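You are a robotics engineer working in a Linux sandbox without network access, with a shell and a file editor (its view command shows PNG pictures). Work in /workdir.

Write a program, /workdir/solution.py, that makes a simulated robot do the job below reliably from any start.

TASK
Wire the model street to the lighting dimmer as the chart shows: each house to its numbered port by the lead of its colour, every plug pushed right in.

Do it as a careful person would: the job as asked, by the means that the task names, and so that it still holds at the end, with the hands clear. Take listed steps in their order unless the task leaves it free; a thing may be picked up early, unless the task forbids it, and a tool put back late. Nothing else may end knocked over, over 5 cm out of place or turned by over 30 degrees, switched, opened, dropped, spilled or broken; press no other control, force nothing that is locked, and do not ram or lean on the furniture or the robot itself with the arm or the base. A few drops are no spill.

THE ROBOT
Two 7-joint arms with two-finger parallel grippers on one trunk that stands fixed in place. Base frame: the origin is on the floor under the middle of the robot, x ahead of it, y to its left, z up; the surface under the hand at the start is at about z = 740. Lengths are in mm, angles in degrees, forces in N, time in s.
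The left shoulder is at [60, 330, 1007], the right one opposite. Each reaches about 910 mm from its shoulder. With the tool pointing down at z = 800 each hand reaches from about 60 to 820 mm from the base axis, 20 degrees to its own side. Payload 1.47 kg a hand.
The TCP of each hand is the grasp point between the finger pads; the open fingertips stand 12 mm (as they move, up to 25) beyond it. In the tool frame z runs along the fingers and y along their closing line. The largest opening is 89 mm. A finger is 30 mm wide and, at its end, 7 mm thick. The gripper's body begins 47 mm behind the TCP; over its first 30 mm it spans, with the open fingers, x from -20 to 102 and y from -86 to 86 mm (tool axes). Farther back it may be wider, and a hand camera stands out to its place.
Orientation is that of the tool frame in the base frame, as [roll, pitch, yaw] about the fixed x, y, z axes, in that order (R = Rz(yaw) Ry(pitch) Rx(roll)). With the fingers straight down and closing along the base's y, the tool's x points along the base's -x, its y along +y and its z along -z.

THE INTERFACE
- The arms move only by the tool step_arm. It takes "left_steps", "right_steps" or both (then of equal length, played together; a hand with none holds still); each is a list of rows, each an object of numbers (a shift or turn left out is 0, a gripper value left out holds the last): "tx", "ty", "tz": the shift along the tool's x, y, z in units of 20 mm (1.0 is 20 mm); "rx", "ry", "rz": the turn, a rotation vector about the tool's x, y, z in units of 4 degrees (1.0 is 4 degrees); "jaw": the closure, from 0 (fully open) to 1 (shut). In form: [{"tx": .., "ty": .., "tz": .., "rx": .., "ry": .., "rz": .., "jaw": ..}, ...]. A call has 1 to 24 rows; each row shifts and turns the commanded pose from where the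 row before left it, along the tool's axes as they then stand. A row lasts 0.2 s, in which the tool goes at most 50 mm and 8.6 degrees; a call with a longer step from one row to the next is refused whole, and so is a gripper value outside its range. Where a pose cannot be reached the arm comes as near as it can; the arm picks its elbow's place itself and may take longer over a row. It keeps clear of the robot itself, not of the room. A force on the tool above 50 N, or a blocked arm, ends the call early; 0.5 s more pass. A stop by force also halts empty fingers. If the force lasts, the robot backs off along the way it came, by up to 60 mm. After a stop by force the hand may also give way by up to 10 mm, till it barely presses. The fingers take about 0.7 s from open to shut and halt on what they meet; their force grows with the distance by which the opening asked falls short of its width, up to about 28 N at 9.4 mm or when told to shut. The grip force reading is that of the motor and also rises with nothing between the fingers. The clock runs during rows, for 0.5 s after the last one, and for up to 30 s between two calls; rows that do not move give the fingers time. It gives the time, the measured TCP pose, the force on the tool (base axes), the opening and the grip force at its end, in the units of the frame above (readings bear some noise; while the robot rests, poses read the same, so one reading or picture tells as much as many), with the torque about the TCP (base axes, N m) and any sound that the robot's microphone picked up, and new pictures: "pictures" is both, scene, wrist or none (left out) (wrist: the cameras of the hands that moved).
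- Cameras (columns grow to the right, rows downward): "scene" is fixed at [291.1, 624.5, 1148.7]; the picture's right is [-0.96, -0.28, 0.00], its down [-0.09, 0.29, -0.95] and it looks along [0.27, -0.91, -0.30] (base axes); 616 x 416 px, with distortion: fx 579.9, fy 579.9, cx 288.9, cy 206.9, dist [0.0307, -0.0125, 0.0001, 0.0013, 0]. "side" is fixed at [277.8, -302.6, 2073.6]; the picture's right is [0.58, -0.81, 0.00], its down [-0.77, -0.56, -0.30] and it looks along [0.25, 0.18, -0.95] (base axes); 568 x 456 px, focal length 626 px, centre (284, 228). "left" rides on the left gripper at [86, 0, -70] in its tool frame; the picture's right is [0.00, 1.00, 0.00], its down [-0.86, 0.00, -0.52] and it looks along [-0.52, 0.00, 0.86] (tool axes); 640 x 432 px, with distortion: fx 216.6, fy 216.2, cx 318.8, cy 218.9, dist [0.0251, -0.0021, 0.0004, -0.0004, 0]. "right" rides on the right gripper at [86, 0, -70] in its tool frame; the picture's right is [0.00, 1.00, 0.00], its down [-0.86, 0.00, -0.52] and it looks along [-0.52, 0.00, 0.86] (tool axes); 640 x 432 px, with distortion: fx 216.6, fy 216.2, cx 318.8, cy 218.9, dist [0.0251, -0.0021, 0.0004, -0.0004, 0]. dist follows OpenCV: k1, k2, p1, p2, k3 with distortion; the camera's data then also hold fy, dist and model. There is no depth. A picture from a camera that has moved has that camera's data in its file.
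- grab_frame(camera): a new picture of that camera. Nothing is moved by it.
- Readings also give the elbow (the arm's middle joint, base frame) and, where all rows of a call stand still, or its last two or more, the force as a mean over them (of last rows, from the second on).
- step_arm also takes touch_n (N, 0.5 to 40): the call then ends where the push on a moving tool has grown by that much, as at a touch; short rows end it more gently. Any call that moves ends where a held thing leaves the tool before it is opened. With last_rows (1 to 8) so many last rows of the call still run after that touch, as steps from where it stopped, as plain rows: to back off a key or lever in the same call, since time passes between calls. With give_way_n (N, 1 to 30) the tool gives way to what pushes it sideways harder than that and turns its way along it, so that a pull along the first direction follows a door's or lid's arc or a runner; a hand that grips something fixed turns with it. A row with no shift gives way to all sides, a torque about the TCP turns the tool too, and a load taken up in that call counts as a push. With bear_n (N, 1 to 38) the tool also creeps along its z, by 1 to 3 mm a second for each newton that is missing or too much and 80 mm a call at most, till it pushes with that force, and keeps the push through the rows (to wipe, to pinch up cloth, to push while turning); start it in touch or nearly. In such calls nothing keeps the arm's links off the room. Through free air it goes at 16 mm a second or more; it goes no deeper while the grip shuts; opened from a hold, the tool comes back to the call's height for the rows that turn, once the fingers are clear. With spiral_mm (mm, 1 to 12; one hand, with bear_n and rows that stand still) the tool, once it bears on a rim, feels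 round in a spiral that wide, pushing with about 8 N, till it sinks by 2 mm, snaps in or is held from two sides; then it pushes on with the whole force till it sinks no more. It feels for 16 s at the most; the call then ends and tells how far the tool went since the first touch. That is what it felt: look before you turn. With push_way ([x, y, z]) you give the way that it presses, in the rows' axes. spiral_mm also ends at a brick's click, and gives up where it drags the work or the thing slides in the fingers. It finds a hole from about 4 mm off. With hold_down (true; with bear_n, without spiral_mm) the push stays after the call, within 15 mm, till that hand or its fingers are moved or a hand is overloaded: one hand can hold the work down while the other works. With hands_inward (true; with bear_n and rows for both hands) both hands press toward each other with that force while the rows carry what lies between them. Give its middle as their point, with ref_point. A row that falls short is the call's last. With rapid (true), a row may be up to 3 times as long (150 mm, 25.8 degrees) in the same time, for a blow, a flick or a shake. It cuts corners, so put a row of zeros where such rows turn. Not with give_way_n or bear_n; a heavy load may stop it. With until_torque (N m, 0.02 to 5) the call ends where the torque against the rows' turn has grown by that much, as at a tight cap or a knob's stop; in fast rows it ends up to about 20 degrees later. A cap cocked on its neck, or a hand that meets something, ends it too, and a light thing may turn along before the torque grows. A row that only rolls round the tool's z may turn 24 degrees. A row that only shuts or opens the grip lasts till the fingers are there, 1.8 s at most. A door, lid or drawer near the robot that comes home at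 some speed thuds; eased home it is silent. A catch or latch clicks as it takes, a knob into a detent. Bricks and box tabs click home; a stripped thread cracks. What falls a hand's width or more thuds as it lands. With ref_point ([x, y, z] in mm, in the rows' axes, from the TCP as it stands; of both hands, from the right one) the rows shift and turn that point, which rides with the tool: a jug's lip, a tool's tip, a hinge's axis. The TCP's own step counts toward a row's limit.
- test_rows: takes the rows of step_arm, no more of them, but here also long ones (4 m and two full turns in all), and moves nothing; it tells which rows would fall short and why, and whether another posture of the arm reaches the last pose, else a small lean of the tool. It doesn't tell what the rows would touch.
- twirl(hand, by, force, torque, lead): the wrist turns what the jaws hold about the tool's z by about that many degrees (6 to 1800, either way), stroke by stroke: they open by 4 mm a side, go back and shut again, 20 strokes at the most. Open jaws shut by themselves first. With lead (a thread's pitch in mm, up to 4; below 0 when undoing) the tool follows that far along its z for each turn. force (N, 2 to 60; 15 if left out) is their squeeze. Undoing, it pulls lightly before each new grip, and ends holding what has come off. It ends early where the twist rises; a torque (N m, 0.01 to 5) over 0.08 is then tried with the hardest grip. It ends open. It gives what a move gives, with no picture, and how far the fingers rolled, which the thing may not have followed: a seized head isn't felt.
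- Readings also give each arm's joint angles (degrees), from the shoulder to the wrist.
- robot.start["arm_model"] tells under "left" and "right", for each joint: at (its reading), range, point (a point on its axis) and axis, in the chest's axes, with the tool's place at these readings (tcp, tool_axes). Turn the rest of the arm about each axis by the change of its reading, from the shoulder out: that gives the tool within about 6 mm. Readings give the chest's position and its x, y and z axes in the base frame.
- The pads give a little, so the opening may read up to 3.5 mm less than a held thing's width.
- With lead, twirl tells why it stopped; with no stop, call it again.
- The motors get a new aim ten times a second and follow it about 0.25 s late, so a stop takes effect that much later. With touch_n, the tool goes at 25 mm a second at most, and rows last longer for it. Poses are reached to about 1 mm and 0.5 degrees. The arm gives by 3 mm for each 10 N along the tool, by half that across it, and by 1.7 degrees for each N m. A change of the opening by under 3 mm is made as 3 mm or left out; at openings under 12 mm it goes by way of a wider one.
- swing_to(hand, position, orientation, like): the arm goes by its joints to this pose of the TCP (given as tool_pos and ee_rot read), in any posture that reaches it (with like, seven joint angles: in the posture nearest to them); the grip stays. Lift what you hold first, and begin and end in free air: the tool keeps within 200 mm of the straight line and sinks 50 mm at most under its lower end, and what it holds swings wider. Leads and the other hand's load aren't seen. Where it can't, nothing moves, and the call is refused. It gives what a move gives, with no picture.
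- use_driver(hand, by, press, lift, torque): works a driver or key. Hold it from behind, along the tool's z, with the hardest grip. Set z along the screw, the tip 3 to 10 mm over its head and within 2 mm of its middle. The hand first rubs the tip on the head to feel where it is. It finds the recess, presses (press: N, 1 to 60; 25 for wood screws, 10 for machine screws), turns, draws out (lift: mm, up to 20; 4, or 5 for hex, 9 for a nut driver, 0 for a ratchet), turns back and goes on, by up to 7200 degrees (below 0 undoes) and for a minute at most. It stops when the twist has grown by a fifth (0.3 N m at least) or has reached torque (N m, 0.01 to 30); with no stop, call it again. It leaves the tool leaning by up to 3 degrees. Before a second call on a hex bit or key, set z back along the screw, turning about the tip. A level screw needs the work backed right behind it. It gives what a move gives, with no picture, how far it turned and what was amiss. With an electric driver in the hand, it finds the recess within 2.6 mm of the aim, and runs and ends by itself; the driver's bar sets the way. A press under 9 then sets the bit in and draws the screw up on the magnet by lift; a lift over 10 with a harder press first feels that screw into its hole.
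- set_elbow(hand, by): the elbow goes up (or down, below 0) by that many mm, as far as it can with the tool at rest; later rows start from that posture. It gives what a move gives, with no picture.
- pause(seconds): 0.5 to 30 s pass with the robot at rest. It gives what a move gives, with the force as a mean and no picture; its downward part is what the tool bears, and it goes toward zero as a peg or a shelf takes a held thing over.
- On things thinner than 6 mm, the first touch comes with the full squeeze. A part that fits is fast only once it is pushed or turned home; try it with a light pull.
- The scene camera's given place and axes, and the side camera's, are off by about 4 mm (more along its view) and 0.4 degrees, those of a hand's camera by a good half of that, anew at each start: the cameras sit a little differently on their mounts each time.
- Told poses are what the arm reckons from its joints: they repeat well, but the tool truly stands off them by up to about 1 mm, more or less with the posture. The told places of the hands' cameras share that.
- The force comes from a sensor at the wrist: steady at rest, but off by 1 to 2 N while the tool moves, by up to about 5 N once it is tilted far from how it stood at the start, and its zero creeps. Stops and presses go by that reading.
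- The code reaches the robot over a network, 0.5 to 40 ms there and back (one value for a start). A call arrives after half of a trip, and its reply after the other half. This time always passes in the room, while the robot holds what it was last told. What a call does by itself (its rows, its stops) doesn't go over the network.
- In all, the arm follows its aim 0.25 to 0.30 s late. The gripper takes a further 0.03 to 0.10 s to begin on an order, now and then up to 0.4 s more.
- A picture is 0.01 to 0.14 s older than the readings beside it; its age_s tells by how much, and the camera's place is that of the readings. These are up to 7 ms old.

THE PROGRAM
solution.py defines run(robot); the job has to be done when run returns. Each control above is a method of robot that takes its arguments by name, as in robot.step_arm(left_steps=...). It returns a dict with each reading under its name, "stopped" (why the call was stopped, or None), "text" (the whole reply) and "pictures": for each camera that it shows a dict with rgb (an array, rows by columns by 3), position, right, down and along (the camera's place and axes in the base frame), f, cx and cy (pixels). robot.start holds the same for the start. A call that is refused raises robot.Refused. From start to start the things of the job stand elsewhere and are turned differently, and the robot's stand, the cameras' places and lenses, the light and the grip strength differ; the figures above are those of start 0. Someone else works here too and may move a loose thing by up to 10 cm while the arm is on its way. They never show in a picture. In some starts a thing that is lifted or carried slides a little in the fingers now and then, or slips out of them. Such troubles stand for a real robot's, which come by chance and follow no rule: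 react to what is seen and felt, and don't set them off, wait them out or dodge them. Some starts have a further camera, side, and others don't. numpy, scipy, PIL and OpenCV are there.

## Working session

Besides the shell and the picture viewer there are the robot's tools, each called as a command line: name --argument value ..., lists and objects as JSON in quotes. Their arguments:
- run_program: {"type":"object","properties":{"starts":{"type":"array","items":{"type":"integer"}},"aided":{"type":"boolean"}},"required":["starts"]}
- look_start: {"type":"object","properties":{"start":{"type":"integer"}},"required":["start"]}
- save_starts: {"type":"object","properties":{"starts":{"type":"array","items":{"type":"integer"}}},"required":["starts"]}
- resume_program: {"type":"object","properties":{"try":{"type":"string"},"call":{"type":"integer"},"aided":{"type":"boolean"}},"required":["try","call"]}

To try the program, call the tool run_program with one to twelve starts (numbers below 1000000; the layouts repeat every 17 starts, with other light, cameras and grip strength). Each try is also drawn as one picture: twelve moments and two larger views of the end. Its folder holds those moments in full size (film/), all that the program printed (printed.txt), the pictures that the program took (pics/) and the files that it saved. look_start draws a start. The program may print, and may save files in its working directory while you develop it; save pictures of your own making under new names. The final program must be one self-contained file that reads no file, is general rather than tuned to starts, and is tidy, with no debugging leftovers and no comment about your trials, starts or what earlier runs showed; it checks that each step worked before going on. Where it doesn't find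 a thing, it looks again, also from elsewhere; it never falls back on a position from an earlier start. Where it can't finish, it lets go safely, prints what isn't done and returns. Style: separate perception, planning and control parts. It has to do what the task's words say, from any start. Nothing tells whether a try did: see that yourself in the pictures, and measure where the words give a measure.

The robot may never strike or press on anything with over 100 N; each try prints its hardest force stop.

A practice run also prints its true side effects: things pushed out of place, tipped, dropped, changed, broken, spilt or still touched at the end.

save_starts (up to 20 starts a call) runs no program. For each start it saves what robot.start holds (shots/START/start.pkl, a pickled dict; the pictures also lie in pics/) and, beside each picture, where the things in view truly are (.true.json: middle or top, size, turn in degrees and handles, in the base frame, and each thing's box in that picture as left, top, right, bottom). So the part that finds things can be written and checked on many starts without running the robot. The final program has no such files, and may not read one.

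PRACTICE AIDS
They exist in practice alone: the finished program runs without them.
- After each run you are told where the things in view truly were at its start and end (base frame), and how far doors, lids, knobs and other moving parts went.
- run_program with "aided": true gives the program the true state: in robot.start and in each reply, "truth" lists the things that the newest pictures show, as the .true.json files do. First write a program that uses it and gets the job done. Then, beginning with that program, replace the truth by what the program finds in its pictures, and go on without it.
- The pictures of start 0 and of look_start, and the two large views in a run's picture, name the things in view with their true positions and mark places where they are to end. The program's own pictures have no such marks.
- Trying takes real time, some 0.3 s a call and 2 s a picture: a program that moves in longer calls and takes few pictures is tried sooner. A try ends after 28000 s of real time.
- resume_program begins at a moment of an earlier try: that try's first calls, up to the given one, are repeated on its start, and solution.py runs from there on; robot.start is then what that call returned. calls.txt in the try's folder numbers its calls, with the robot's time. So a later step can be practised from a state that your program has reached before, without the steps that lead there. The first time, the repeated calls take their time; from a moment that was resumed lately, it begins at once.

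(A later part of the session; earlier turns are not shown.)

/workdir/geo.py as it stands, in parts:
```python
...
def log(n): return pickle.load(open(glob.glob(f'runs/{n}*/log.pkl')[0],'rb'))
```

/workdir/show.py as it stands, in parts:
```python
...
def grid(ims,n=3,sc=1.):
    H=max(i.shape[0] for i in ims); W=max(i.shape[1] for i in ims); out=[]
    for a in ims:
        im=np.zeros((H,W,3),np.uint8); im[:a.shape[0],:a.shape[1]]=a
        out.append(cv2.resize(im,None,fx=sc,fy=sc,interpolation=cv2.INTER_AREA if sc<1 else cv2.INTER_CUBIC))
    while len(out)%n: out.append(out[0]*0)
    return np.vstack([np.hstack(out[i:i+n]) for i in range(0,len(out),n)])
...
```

```bash
cd /workdir && ls && cat xlib.py && cat geo.py && cat kin.py && cat show.py && cat sheet.py
```

```text
e1.py
e2.py
e3.py
e4.py
e5.py
e6.py
e7.py
e8.py
fcal.py
geo.py
kin.py
lst.py
mk.sh
pics
runs
sheet.py
sheet2.py
shots
show.py
solution.py
start0
t.py
v
xlib.py
import numpy as np, pickle, math
from scipy.spatial.transform import Rotation as Rot

def rot(yaw=0., pitch=0., roll=0.):
    """tool down; -x of tool along heading yaw; pitch>0 leans the fingers forward"""
    base=np.diag([-1.,1,-1])
    return Rot.from_euler('z',yaw,degrees=True).as_matrix()@Rot.from_euler('y',-pitch,degrees=True).as_matrix()@Rot.from_euler('x',roll,degrees=True).as_matrix()@base
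class X:
    def __init__(s,robot):
        s.r=robot; s.last=robot.start; s.log=[]
    def pose(s,h):
        return np.array(s.last[h+'_tool_pos'],float), Rot.from_euler('xyz',s.last[h+'_ee_rot'],degrees=True).as_matrix()
    def rows(s,h,p1,R1,step=40,turn=8,jaw=None):
        p0,R0=s.pose(h)
        if R1 is None: R1=R0
        p1=np.array(p1,float)
        rv=Rot.from_matrix(R0.T@R1).as_rotvec()
        n=max(1,math.ceil(np.linalg.norm(p1-p0)/step),math.ceil(np.degrees(np.linalg.norm(rv))/turn))
        out=[]
        for i in range(n):
            R=R0@Rot.from_rotvec(rv*i/n).as_matrix()
            t=R.T@(p1-p0)/n/20; w=np.degrees(rv)/n/4
            d=dict(tx=t[0],ty=t[1],tz=t[2],rx=w[0],ry=w[1],rz=w[2])
            d={k:float(v) for k,v in d.items()}
            if jaw is not None: d['jaw']=jaw
            out.append(d)
        return out
    def step(s,h,rows,**k):
        for i in range(0,len(rows),24):
            s.last=s.r.step_arm(**{h+'_steps':rows[i:i+24]},**k)
            if s.last['stopped']: break
        L=s.last
        print(h,L['time_s'],L[h+'_tool_pos'],L[h+'_ee_rot'],'F',L[h+'_wrist_force'],'op',L[h+'_opening'],L[h+'_grasp_force'],'stop',L['stopped'])
        return L
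    def move(s,h,p,R=None,step=40,turn=8,jaw=None,**k):
        return s.step(h,s.rows(h,p,R,step,turn,jaw),**k)
    def jaw(s,h,j,n=1):
        return s.step(h,[{'jaw':j}]*n)
    def pic(s,c,tag=''):
        g=s.r.grab_frame(camera=c)
        d=dict(g['pictures'][c]); d['tag']=tag; d['cam']=c; d['truth']=g.get('truth')
        for h in('left','right'): d[h+'_pose']=s.pose(h)
        s.log.append(d); return g
    def save(s): pickle.dump(s.log,open('log.pkl','wb'))
def _swing(s,h,p,R,like=None):
    k=dict(like=[float(v) for v in like]) if like is not None else {}
    s.last=s.r.swing_to(hand=h,position=[float(v) for v in p],orientation=[float(v) for v in Rot.from_matrix(R).as_euler('xyz',degrees=True)],**k)
    L=s.last; print('swing',L['time_s'],L[h+'_tool_pos'],L[h+'_ee_rot'],L[h+'_joint angles'],L['stopped'])
X.swing=_swing
def _tr(s,c='side',col=''):
    g=s.pic(c)
    for t in g['truth']['things'] if isinstance(g['truth'],dict) else g['truth']:
        if 'plug' in t['name'] and t['name'].startswith(col): print('   T',t['name'],t['centre'],t['yaw'],t['tilt'],t['foot_top_z'])
X.tr=_tr
def extra(L):
    for l in L['text'].split('\n'):
        if not l.startswith(('time_s','left_','right_','chest')): print('   |',l)
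import numpy as np, cv2, pickle, glob
class Cam:
    def __init__(s,d):
        s.p=np.array(d['position'],float); s.R=np.array([d['right'],d['down'],d['along']],float).T
        s.K=np.array([[d['f'],0,d['cx']],[0,d.get('fy',d['f']),d['cy']],[0,0,1.]]); s.d=np.array(d.get('dist',np.zeros(5)),float); s.rgb=d['rgb']
    def proj(s,P):
        P=np.asarray(P,float); c=(P.reshape(-1,3)-s.p)@s.R
        x=c[:,0]/c[:,2]; y=c[:,1]/c[:,2]; r2=x*x+y*y; k1,k2,p1,p2,k3=s.d
        g=1+k1*r2+k2*r2*r2
        u=x*g+2*p1*x*y+p2*(r2+2*x*x); v=y*g+p1*(r2+2*y*y)+2*p2*x*y
        return np.stack([u*s.K[0,0]+s.K[0,2],v*s.K[1,1]+s.K[1,2]],-1).reshape(P.shape[:-1]+(2,))
    def ray(s,uv):
        n=cv2.undistortPoints(np.asarray(uv,float).reshape(-1,1,2),s.K,s.d).reshape(-1,2)
        r=np.c_[n,np.ones(len(n))]@s.R.T; return r/np.linalg.norm(r,axis=1,keepdims=True)
    def ortho(s,o,a,b,na,nb,res):
        i,j=np.meshgrid(np.arange(na),np.arange(nb))
        P=np.array(o,float)+i[...,None]*res*np.array(a,float)+j[...,None]*res*np.array(b,float)
        uv=s.proj(P).astype(np.float32)
        return cv2.remap(s.rgb,uv[...,0],uv[...,1],cv2.INTER_CUBIC)
def tri(obs):
    A=np.zeros((3,3));b=np.zeros(3)
    for c,uv in obs:
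        r=c.ray(uv)[0]; M=np.eye(3)-np.outer(r,r); A+=M; b+=M@c.p
    P=np.linalg.solve(A,b); return P,[np.round(c.proj(P)-uv,1) for c,uv in obs]
def log(n): return pickle.load(open(glob.glob(f'runs/{n}*/log.pkl')[0],'rb'))
import numpy as np, pickle
from scipy.spatial.transform import Rotation as Rot
from scipy.optimize import least_squares
from xlib import rot
class Kin:
    def __init__(s,start,h):
        m=start['arm_model'][h]; s.c=np.array(start['chest position'])
        s.at=np.array(m['at']); s.rng=np.array(m['range']); s.pt=np.array(m['point'])+s.c; s.ax=np.array(m['axis']); s.ax/=np.linalg.norm(s.ax,axis=1)[:,None]
        s.tcp=np.array(m['tcp'])+s.c; s.R0=np.array(m['tool_axes']).T
    def fk(s,q,full=False):
        R=np.eye(3); t=np.zeros(3); pts=[]
        Rs=Rot.from_rotvec(s.ax*np.radians(np.array(q)-s.at)[:,None]).as_matrix()
        for i in range(7):
            pts.append(R@s.pt[i]+t)
            t=t+R@(s.pt[i]-Rs[i]@s.pt[i]); R=R@Rs[i]
        return (R@s.tcp+t,R@s.R0)+((np.array(pts),) if full else ())
    def ik(s,p,R,q0,w=0.003):
        def f(q):
            a,B=s.fk(q); return np.r_[a-p,np.degrees(Rot.from_matrix(R@B.T).as_rotvec())*3,w*(q-q0)]
        r=least_squares(f,np.clip(q0,s.rng[:,0]+1,s.rng[:,1]-1),bounds=(s.rng[:,0],s.rng[:,1]))
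        return r.x,np.linalg.norm(r.fun[:6])
if __name__=='__main__':
    st=pickle.load(open('shots/0/start.pkl','rb'))
    k=Kin(st,'right'); print(k.fk([-99.1, -31.3, 100.3, 105.3, 32.6, 71.7, 171.5]))
    np.set_printoptions(precision=0,suppress=True)
    for y in (100,66,6,-54,-114,-195,-245,-345,-450):
        for roll in (0,20):
            q,e=k.ik(np.array([650,y,792]),rot(0,0,roll),np.array([20,30,0,100,0,70,-150.]))
            q2,e2=k.ik(np.array([650,y,792]),rot(0,0,roll),np.array([20,30,0,100,0,70,150.]))
            print(y,roll,q,round(e,1),k.fk(q,1)[2][3],'|',q2,round(e2,1),k.fk(q2,1)[2][3])
import pickle,sys,cv2,numpy as np,glob
def grid(ims,n=3,sc=1.):
    H=max(i.shape[0] for i in ims); W=max(i.shape[1] for i in ims); out=[]
    for a in ims:
        im=np.zeros((H,W,3),np.uint8); im[:a.shape[0],:a.shape[1]]=a
        out.append(cv2.resize(im,None,fx=sc,fy=sc,interpolation=cv2.INTER_AREA if sc<1 else cv2.INTER_CUBIC))
    while len(out)%n: out.append(out[0]*0)
    return np.vstack([np.hstack(out[i:i+n]) for i in range(0,len(out),n)])
if __name__=='__main__':
    L=pickle.load(open(glob.glob(f'runs/{sys.argv[1]}*/log.pkl')[0],'rb'))
    idx=eval(sys.argv[2]); n=int(sys.argv[3]); sc=float(sys.argv[4])
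    crop=eval(sys.argv[5]) if len(sys.argv)>5 else None
    ims=[]
    for i in idx:
        a=L[i]['rgb'][...,::-1].copy()
        if crop: a=a[crop[1]:crop[3],crop[0]:crop[2]].copy()
        a=cv2.resize(a,None,fx=sc,fy=sc,interpolation=cv2.INTER_AREA if sc<1 else cv2.INTER_CUBIC)
        cv2.putText(a,f"{i} {L[i].get('tag','')}",(3,14),0,.5,(0,255,0),1); ims.append(a)
    cv2.imwrite('v/a.png',grid(ims,n))
import pickle, cv2, numpy as np, sys
def load(s): return pickle.load(open(f'shots/{s}/start.pkl','rb'))
if __name__=='__main__':
  for g,ss in enumerate([range(0,3),range(3,6),range(6,9),range(9,12),range(12,15),range(15,17)]):
    rows=[]
    for s in ss:
        d=load(s); r=[]
        for c in ['scene','side','left']:
            im=np.zeros((480,640,3),np.uint8)
            if c in d['pictures']:
                a=d['pictures'][c]['rgb'][:480,:640]; im[:a.shape[0],:a.shape[1]]=a[...,::-1]
            cv2.putText(im,f'{s} {c}',(5,20),0,0.7,(0,255,0),2); r.append(im)
        rows.append(np.hstack(r))
    cv2.imwrite(f'v/sheet{g}.png',np.vstack(rows))
  for s in range(17):
    d=load(s); print(s,{c:(p['rgb'].shape,round(p['f'])) for c,p in d['pictures'].items()}, d['left_tool_pos'],d['right_tool_pos'],d['chest position'], d['arm_model']['left']['point'][0])
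```

```bash
cd /workdir && cat fcal.py && cat lst.py && cat e8.py && ls runs runs/*
```

```text
from sheet import load
from geo import Cam
import cv2,numpy as np
from scipy.ndimage import map_coordinates, gaussian_filter
from scipy.optimize import least_squares
from scipy.spatial.transform import Rotation as Rot
# params: xr (rear x of metal), zt (tip z), yo (outer y), yp (pad y), zp (pad end z), xf(pad front x)
def edges(m):
    xr,zt,yo,yp,zp,xf=m; E=[]
    for s in(-1,1):
        E+=[([xr,s*yo,zt-2],[xr,s*yo,zt-11],[0,s,0]),([xr,s*(yp+3),zt],[xr,s*(yo-1.2),zt],[0,0,1]),
            ([11,s*yp,zp],[-10,s*yp,zp],[0,-s,0]),([xf,s*yp,zp-3],[xf,s*yp,zp-16],[0,-s,0])]
    P=[];T=[];O=[]
    for a,b,o in E:
        a=np.array(a);b=np.array(b)
        for t in np.linspace(0,1,8): P.append(a+(b-a)*t);T.append((b-a)/np.linalg.norm(b-a));O.append(o)
    return np.array(P),np.array(T),np.array(O,float)
def toolcam(d,h):
    p=dict(d['pictures'][h]); p['position']=[85.5,0,-70.]; a=np.radians(31.12)
    p['right']=[0,1,0];p['along']=[-np.sin(a),0,np.cos(a)];p['down']=[-np.cos(a),0,-np.sin(a)]
    return Cam(p)
def measure(c,m,off,reach):
    P,T,O=edges(m); uv=c.proj(P-off); t=c.proj(P-off+T*.1)-uv; n=np.c_[t[:,1],-t[:,0]]; n/=np.linalg.norm(n,axis=1)[:,None]
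    n*=np.sign(((c.proj(P-off+O*.1)-uv)*n).sum(1))[:,None]
    g=gaussian_filter(c.rgb.astype(float).mean(2),.7); s=np.arange(-reach-2,reach+2.01,.25)
    q=uv[:,None]+s[None,:,None]*n[:,None]; pr=map_coordinates(g,[q[...,1],q[...,0]],order=3)
    dr=(pr[:,8:]-pr[:,:-8]); ss=s[4:-4]; k=dr.argmax(1); i=np.arange(len(k)); kk=np.clip(k,2,len(ss)-3)
    a,b,cc=dr[i,kk-2],dr[i,kk],dr[i,kk+2]; sub=.5*(a-cc)/(a-2*b+cc-1e-9)*.5
    ok=(b>18)&(k==kk)&(pr[i,np.maximum(kk-6,0)]<60)
    return uv+n*(ss[kk]+sub)[:,None],n,ok
if __name__=='__main__':
    cams=[toolcam(load(s),h) for h in('left','right') for s in range(17)]
    m=np.array([15,12,51.3,44.3,11,-14.]); offs=np.zeros((34,3))
    for reach in(8,5,2.5,2):
        M=[measure(c,m,o,reach) for c,o in zip(cams,offs)]
        def f(v,full=False):
            m=v[:6];o=v[6:].reshape(-1,3);P=edges(m)[0]
            r=[(((c.proj(P-oo)-q)*n).sum(1))[ok] for c,oo,(q,n,ok) in zip(cams,o,M)]
            return r if full else np.concatenate(r+[o.ravel()*.1,[(m[0]-15)*3,(m[3]-44.35)*.3]])
        r=least_squares(f,np.r_[m,offs.ravel()],loss='soft_l1',f_scale=.3); m=r.x[:6]; offs=r.x[6:].reshape(-1,3)
        print(m.round(2),[ (len(a),round(np.median(np.abs(a)),2)) for a in f(r.x,1)][::4])
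    print(offs.round(1).T,offs.std(0))
    for s in range(0,17,3):
        d=load(s); p=d['pictures']['right']; R=Rot.from_euler('xyz',d['right_ee_rot'],degrees=True).as_matrix()
        print(s,(R.T@(p['position']-d['right_tool_pos'])-[85.5,0,-70]).round(1),offs[17+s].round(1))
import json,glob,numpy as np
for s in range(17):
    T={}
    for f in glob.glob(f'shots/{s}/pics/*.true.json'):
        for t in json.load(open(f))['things']:
            T[(t['name'],tuple(t['centre']))]=t
    print(s, ' '.join(f"{k[0][0]}({t['centre'][0]:.0f},{t['centre'][1]:.0f},{t['centre'][2]:.0f},{t['yaw']:.0f})" for k,t in sorted(T.items()) if 'plug' in k[0]), set(k[0] for k in T if 'plug' not in k[0] and 'lead' not in k[0] and 'card' not in k[0]))
def mv(x,p,hd0,hd1,roll0,roll1,step=25,**k):
    h='right'; p0,R0=x.pose(h); p=np.array(p,float)
    n=max(1,math.ceil(np.linalg.norm(p-p0)/step),math.ceil(abs(hd1-hd0)/8),math.ceil(abs(roll1-roll0)/3))
    rows=[]; R=R0
    for i in range(1,n+1):
        R1=rot(hd0+(hd1-hd0)*i/n,0,roll0+(roll1-roll0)*i/n)
        t=R.T@(p-p0)/n/20; w=np.degrees(Rot.from_matrix(R.T@R1).as_rotvec())/4
        if np.linalg.norm(w)>2.14: w*=2.14/np.linalg.norm(w); R1=R@Rot.from_rotvec(np.radians(w*4)).as_matrix()
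        rows.append({k:float(v) for k,v in zip(('tx','ty','tz','rx','ry','rz'),np.r_[t,w])}); R=R1
    L=x.step(h,rows+[{}],**k); extra(L); print(L['right_joint angles'])
def job(x,c,hd,roll,sy,like,col,r1):
    h='right'; R=rot(hd,0,roll); d=(6-13*abs(math.sin(math.radians(roll))))/math.cos(math.radians(roll))-(1 if roll==0 else 0)
    g=np.array(c)-R@[-7,0,25-d]; z=R[:,2]
    x.swing(h,g-130*z,R,like); x.move(h,g-50*z,R,jaw=.76); x.move(h,g-10*z,R); x.pic(h)
    x.move(h,g+2*z,R,step=2,touch_n=3); print('target',g,d)
    x.move(h,g,R,jaw=1.); x.pic(h); x.tr('side',col)
    x.move(h,g-70*z,R,step=20); x.pic(h)
    R1=rot(0,0,r1); s=np.array([668-25,sy,774])-R1@[-7,0,25-d]
    mv(x,s+[-60,0,40],hd,0,roll,r1); x.pic(h); x.tr('side',col); x.pic('scene')
    x.move(h,s+[-6,0,0],R1,step=20); x.pic(h)
    L=x.step(h,[{}]*3,bear_n=32,spiral_mm=3,push_way=[-1,0,0]); extra(L); print({k:v for k,v in L.items() if not k.startswith(('left','right','text','truth','chest'))})
    x.pic(h); x.tr('side',col)
    x.jaw(h,.72)
    x.step(h,[{'tx':.2,'tz':-.5}]+[{'tx':.2,'tz':-1.5}]*4); x.tr('side',col);x.pic('scene')
def run(robot):
    x=X(robot)
    x.move('left',[400,400,1030],rot())
    job(x,[635,-173,746],-88,20,-54,[30,25,0,115,0,60,-60],'green',0)
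    job(x,[605,-251,746],-291,-5,6,[10,25,0,115,0,60,120],'yellow',15)
    x.save()
runs:
002_start0
003_start0
004_start0
005_start0
006_start0
007_start0
008_start0
009_start0

runs/002_start0:
calls.txt
film
film.png
log.pkl
pics
printed.txt
solution.py

runs/003_start0:
calls.txt
film
film.png
log.pkl
pics
printed.txt
solution.py

runs/004_start0:
calls.txt
film
film.png
log.pkl
pics
printed.txt
solution.py

runs/005_start0:
calls.txt
film
film.png
log.pkl
pics
printed.txt
solution.py

runs/006_start0:
calls.txt
film
film.png
log.pkl
pics
printed.txt
solution.py

runs/007_start0:
calls.txt
film
film.png
log.pkl
pics
printed.txt
solution.py

runs/008_start0:
calls.txt
film
film.png
log.pkl
pics
printed.txt
solution.py

runs/009_start0:
calls.txt
film
film.png
log.pkl
pics
printed.txt
solution.py
```

View /workdir/start0/pics/000_scene.png

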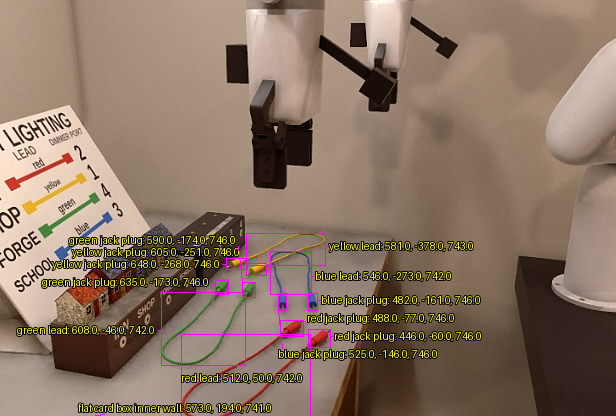

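View /workdir/start0/pics/000_right.png

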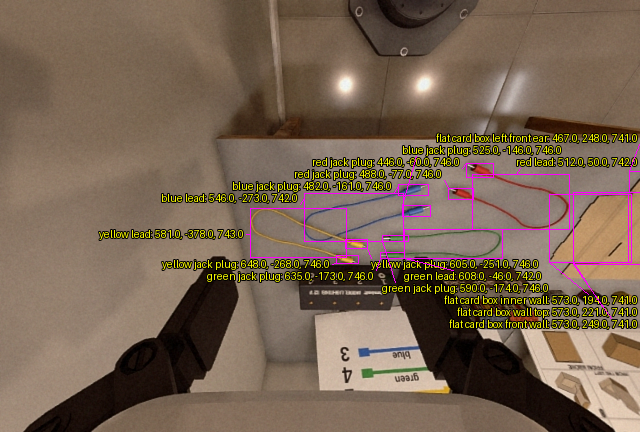

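```bash
cd /workdir && python3 -c "
from geo import *
import numpy as np
from scipy.spatial.transform import Rotation as Rot
for n in ['002','003','004','007','008','009']:
    L=log(n); print(n,[(i,l['cam'],l['tag'],l['right_pose'][0].round().tolist(),Rot.from_matrix(l['right_pose'][1]).as_euler('xyz',degrees=True).round().tolist()) for i,l in enumerate(L) if l['cam']=='right'])
"; python3 show.py 002 "range(6)" 3 1; cp v/a.png v/b.png; python3 show.py 008 "range(8)" 3 .8
```

```text
002 [(0, 'right', '', [410.0, -330.0, 1036.0], [-180.0, 0.0, -180.0]), (1, 'right', '', [560.0, -201.0, 960.0], [-180.0, 0.0, -180.0]), (2, 'right', '', [581.0, -88.0, 830.0], [-180.0, 20.0, -180.0]), (3, 'right', '', [600.0, -90.0, 800.0], [180.0, -0.0, 180.0]), (6, 'right', '', [600.0, -300.0, 800.0], [180.0, -0.0, 180.0]), (7, 'right', '', [579.0, -300.0, 830.0], [180.0, 20.0, 180.0]), (8, 'right', '', [560.0, -200.0, 899.0], [180.0, 30.0, -180.0]), (9, 'right', '', [560.0, -201.0, 900.0], [-180.0, -10.0, 180.0]), (10, 'right', '', [543.0, -173.0, 884.0], [-178.0, -8.0, 156.0]), (12, 'right', '', [543.0, -173.0, 884.0], [-178.0, -8.0, 156.0])]
003 [(0, 'right', '', [491.0, -71.0, 807.0], [-180.0, -0.0, 69.0]), (1, 'right', '', [491.0, -70.0, 773.0], [180.0, 0.0, 69.0]), (2, 'right', '', [490.0, -71.0, 766.0], [-180.0, -0.0, 69.0]), (4, 'right', '', [490.0, -70.0, 846.0], [180.0, 0.0, 69.0]), (6, 'right', '', [561.0, 40.0, 850.0], [-180.0, 0.0, 180.0]), (8, 'right', '', [599.0, 66.0, 791.0], [180.0, -0.0, -180.0]), (10, 'right', '', [626.0, 66.0, 792.0], [180.0, 0.0, 180.0])]
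004 [(0, 'right', '', [632.0, 66.0, 792.0], [180.0, 0.0, 180.0]), (1, 'right', '', [637.0, 66.0, 792.0], [180.0, 0.0, 180.0]), (3, 'right', '', [638.0, 66.0, 793.0], [-180.0, -1.0, 180.0]), (5, 'right', '', [639.0, 67.0, 792.0], [-180.0, -1.0, 180.0]), (7, 'right', '', [640.0, 67.0, 792.0], [-179.0, -1.0, 180.0])]
007 [(0, 'right', '', [632.0, -114.0, 795.0], [180.0, 0.0, 180.0]), (1, 'right', '', [652.0, -114.0, 794.0], [-180.0, -2.0, -180.0]), (3, 'right', '', [652.0, -114.0, 793.0], [-180.0, -1.0, -180.0]), (5, 'right', '', [654.0, -114.0, 828.0], [-180.0, -1.0, -180.0]), (6, 'right', '', [619.0, -115.0, 834.0], [-180.0, 0.0, -180.0])]
008 [(3, 'right', '', [640.0, -10.0, 960.0], [-180.0, -0.0, 90.0]), (4, 'right', '', [640.0, -250.0, 961.0], [-180.0, -0.0, 90.0]), (5, 'right', '', [639.0, -162.0, 994.0], [-178.0, -18.0, 168.0]), (6, 'right', '', [561.0, -31.0, 861.0], [180.0, 25.0, 180.0]), (7, 'right', '', [619.0, -128.0, 919.0], [-180.0, 50.0, -180.0])]
009 [(0, 'right', '', [623.0, -166.0, 778.0], [160.0, -0.0, 92.0]), (1, 'right', '', [627.0, -166.0, 769.0], [160.0, 0.0, 92.0]), (3, 'right', '', [602.0, -168.0, 832.0], [160.0, 0.0, 92.0]), (4, 'right', '', [576.0, -53.0, 837.0], [-180.0, -0.0, 180.0]), (7, 'right', '', [630.0, -53.0, 798.0], [180.0, 0.0, -180.0]), (8, 'right', '', [652.0, -53.0, 799.0], [-179.0, -5.0, 180.0]), (12, 'right', '', [599.0, -257.0, 775.0], [-175.0, -0.0, -111.0]), (13, 'right', '', [601.0, -257.0, 766.0], [-175.0, 0.0, -111.0]), (15, 'right', '', [594.0, -254.0, 836.0], [-175.0, -0.0, -111.0]), (16, 'right', '', [577.0, 0.0, 834.0], [165.0, -0.0, 180.0]), (19, 'right', '', [630.0, 0.0, 794.0], [165.0, 0.0, -180.0]), (20, 'right', '', [652.0, 2.0, 794.0], [166.0, -4.0, -179.0])]
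```

View /workdir/v/b.png

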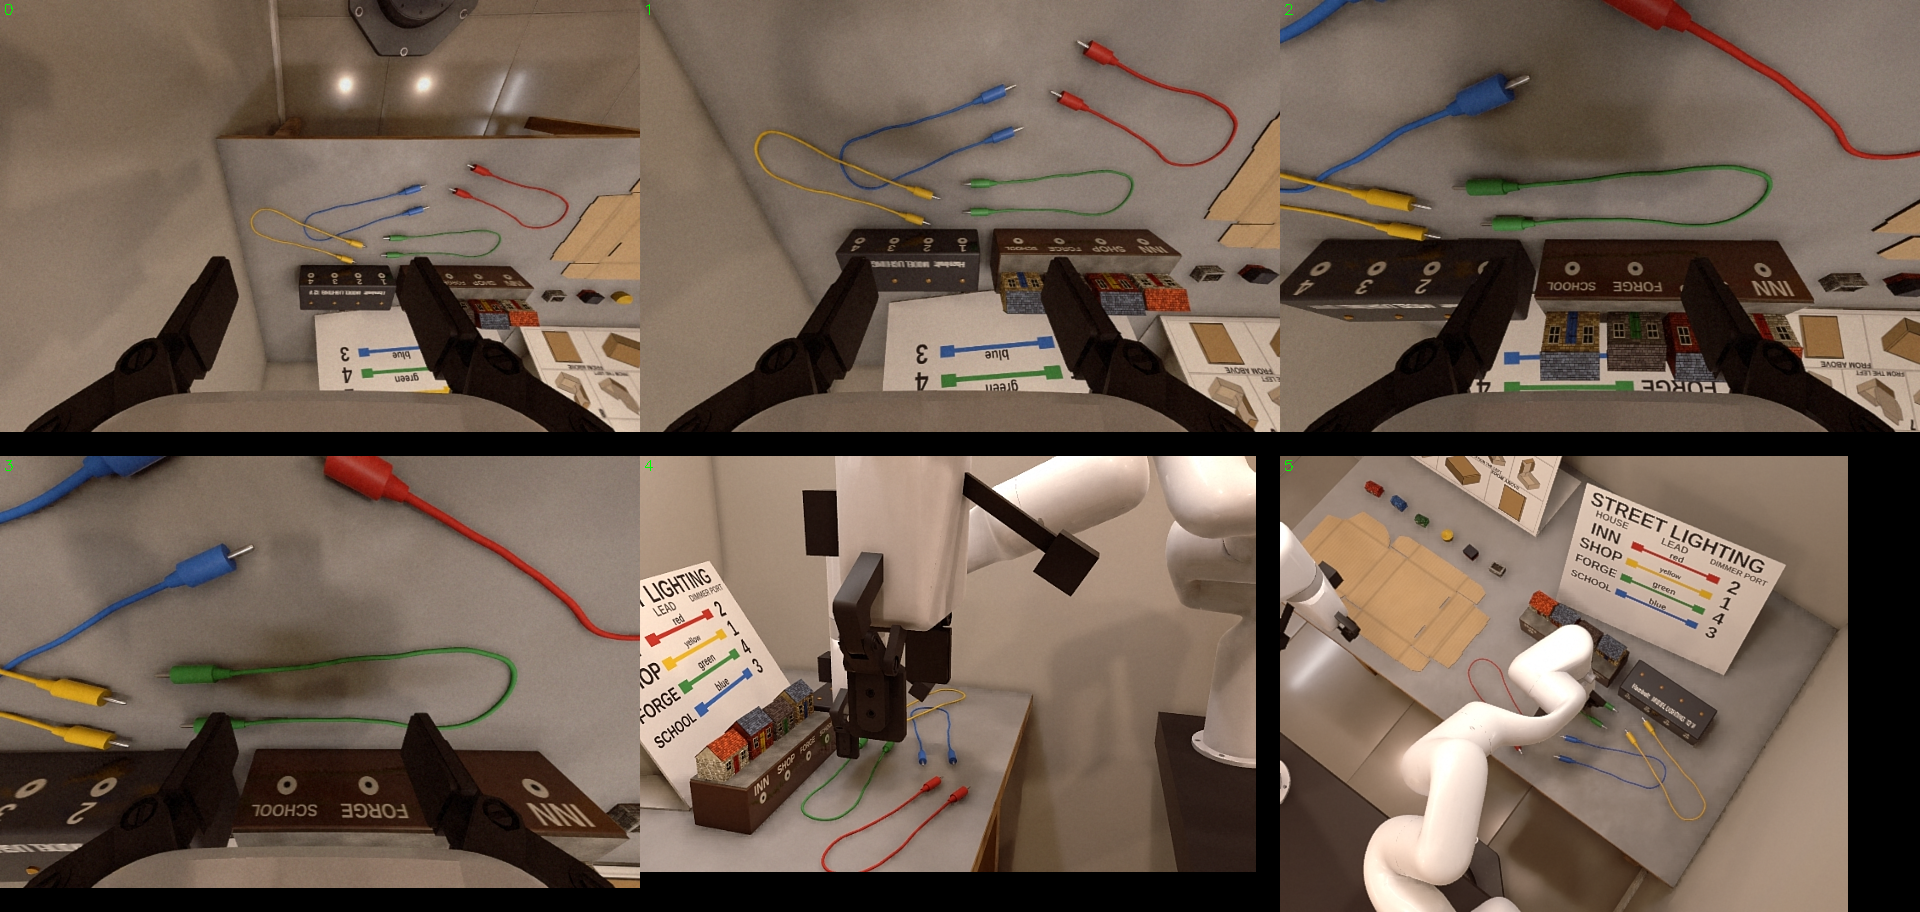

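View /workdir/v/a.png

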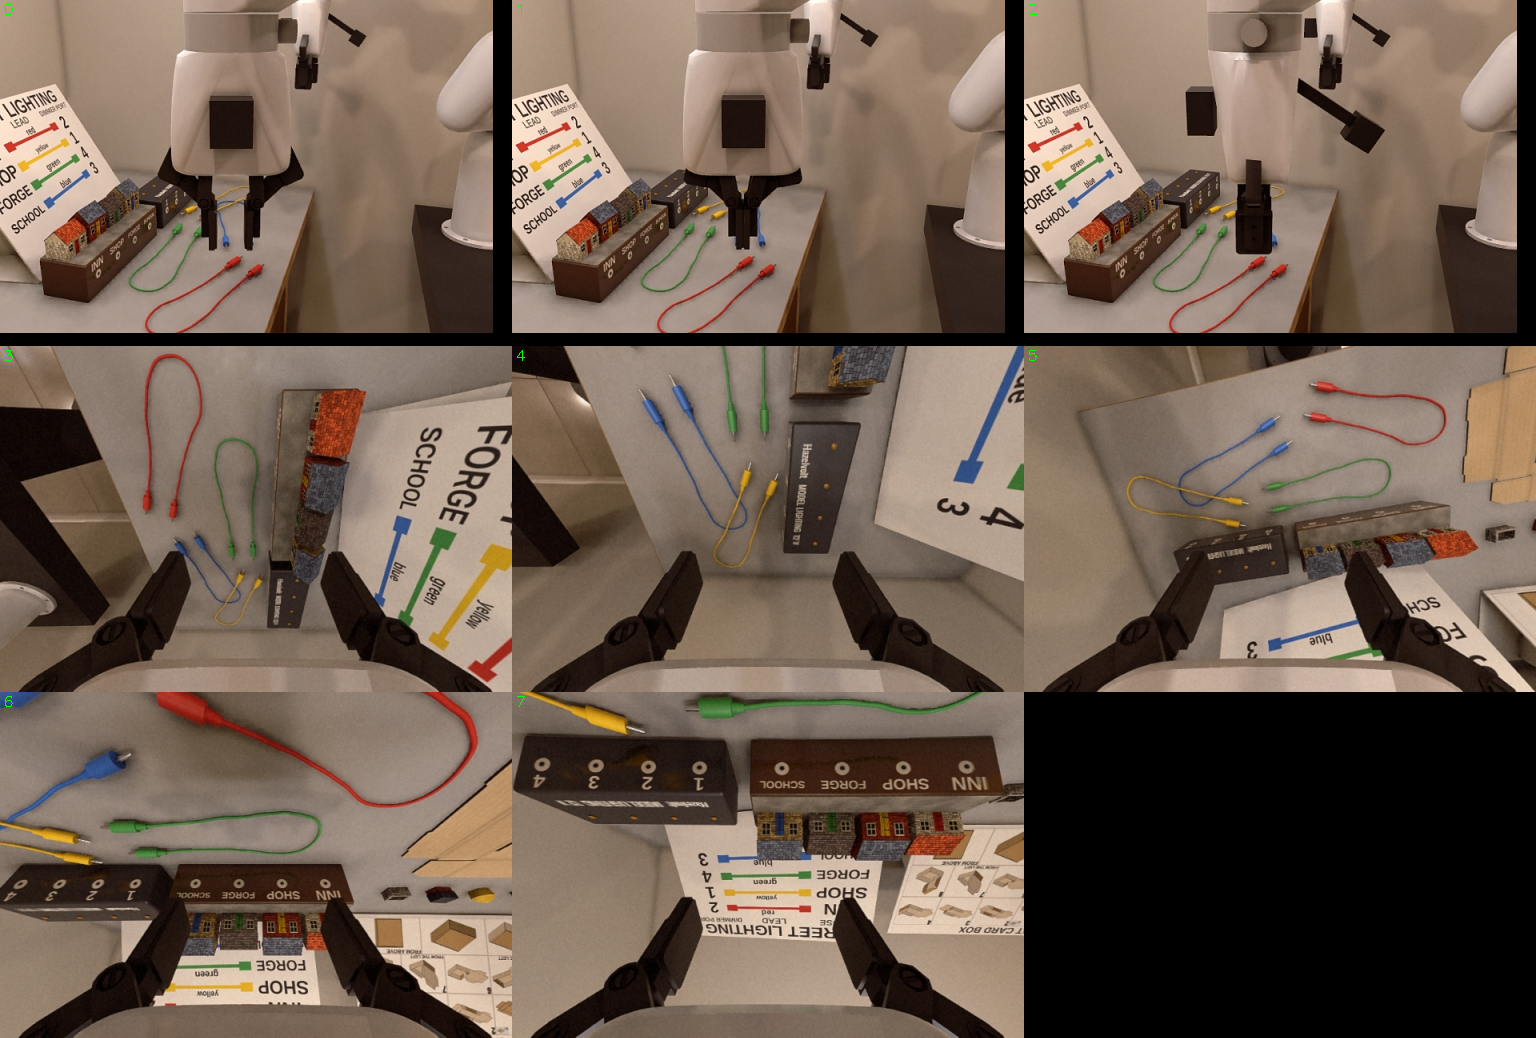

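```bash
cd /workdir && python3 - <<'E'
from geo import *
from show import grid
ims=[]
for n,idx in(('003',[2,4,6,8,10]),('009',[1,3,4,7,8,13,15,16,19,20])):
    L=log(n)
    for i in idx:
        a=L[i]['rgb'][150:330,270:370,::-1].astype(float)/255
        a=(a**.6*255).astype(np.uint8)
        ims.append(cv2.resize(a,None,fx=2.6,fy=2.6,interpolation=cv2.INTER_CUBIC))
cv2.imwrite('v/a.png',grid(ims,5))
E
```

```text
(no output)
```

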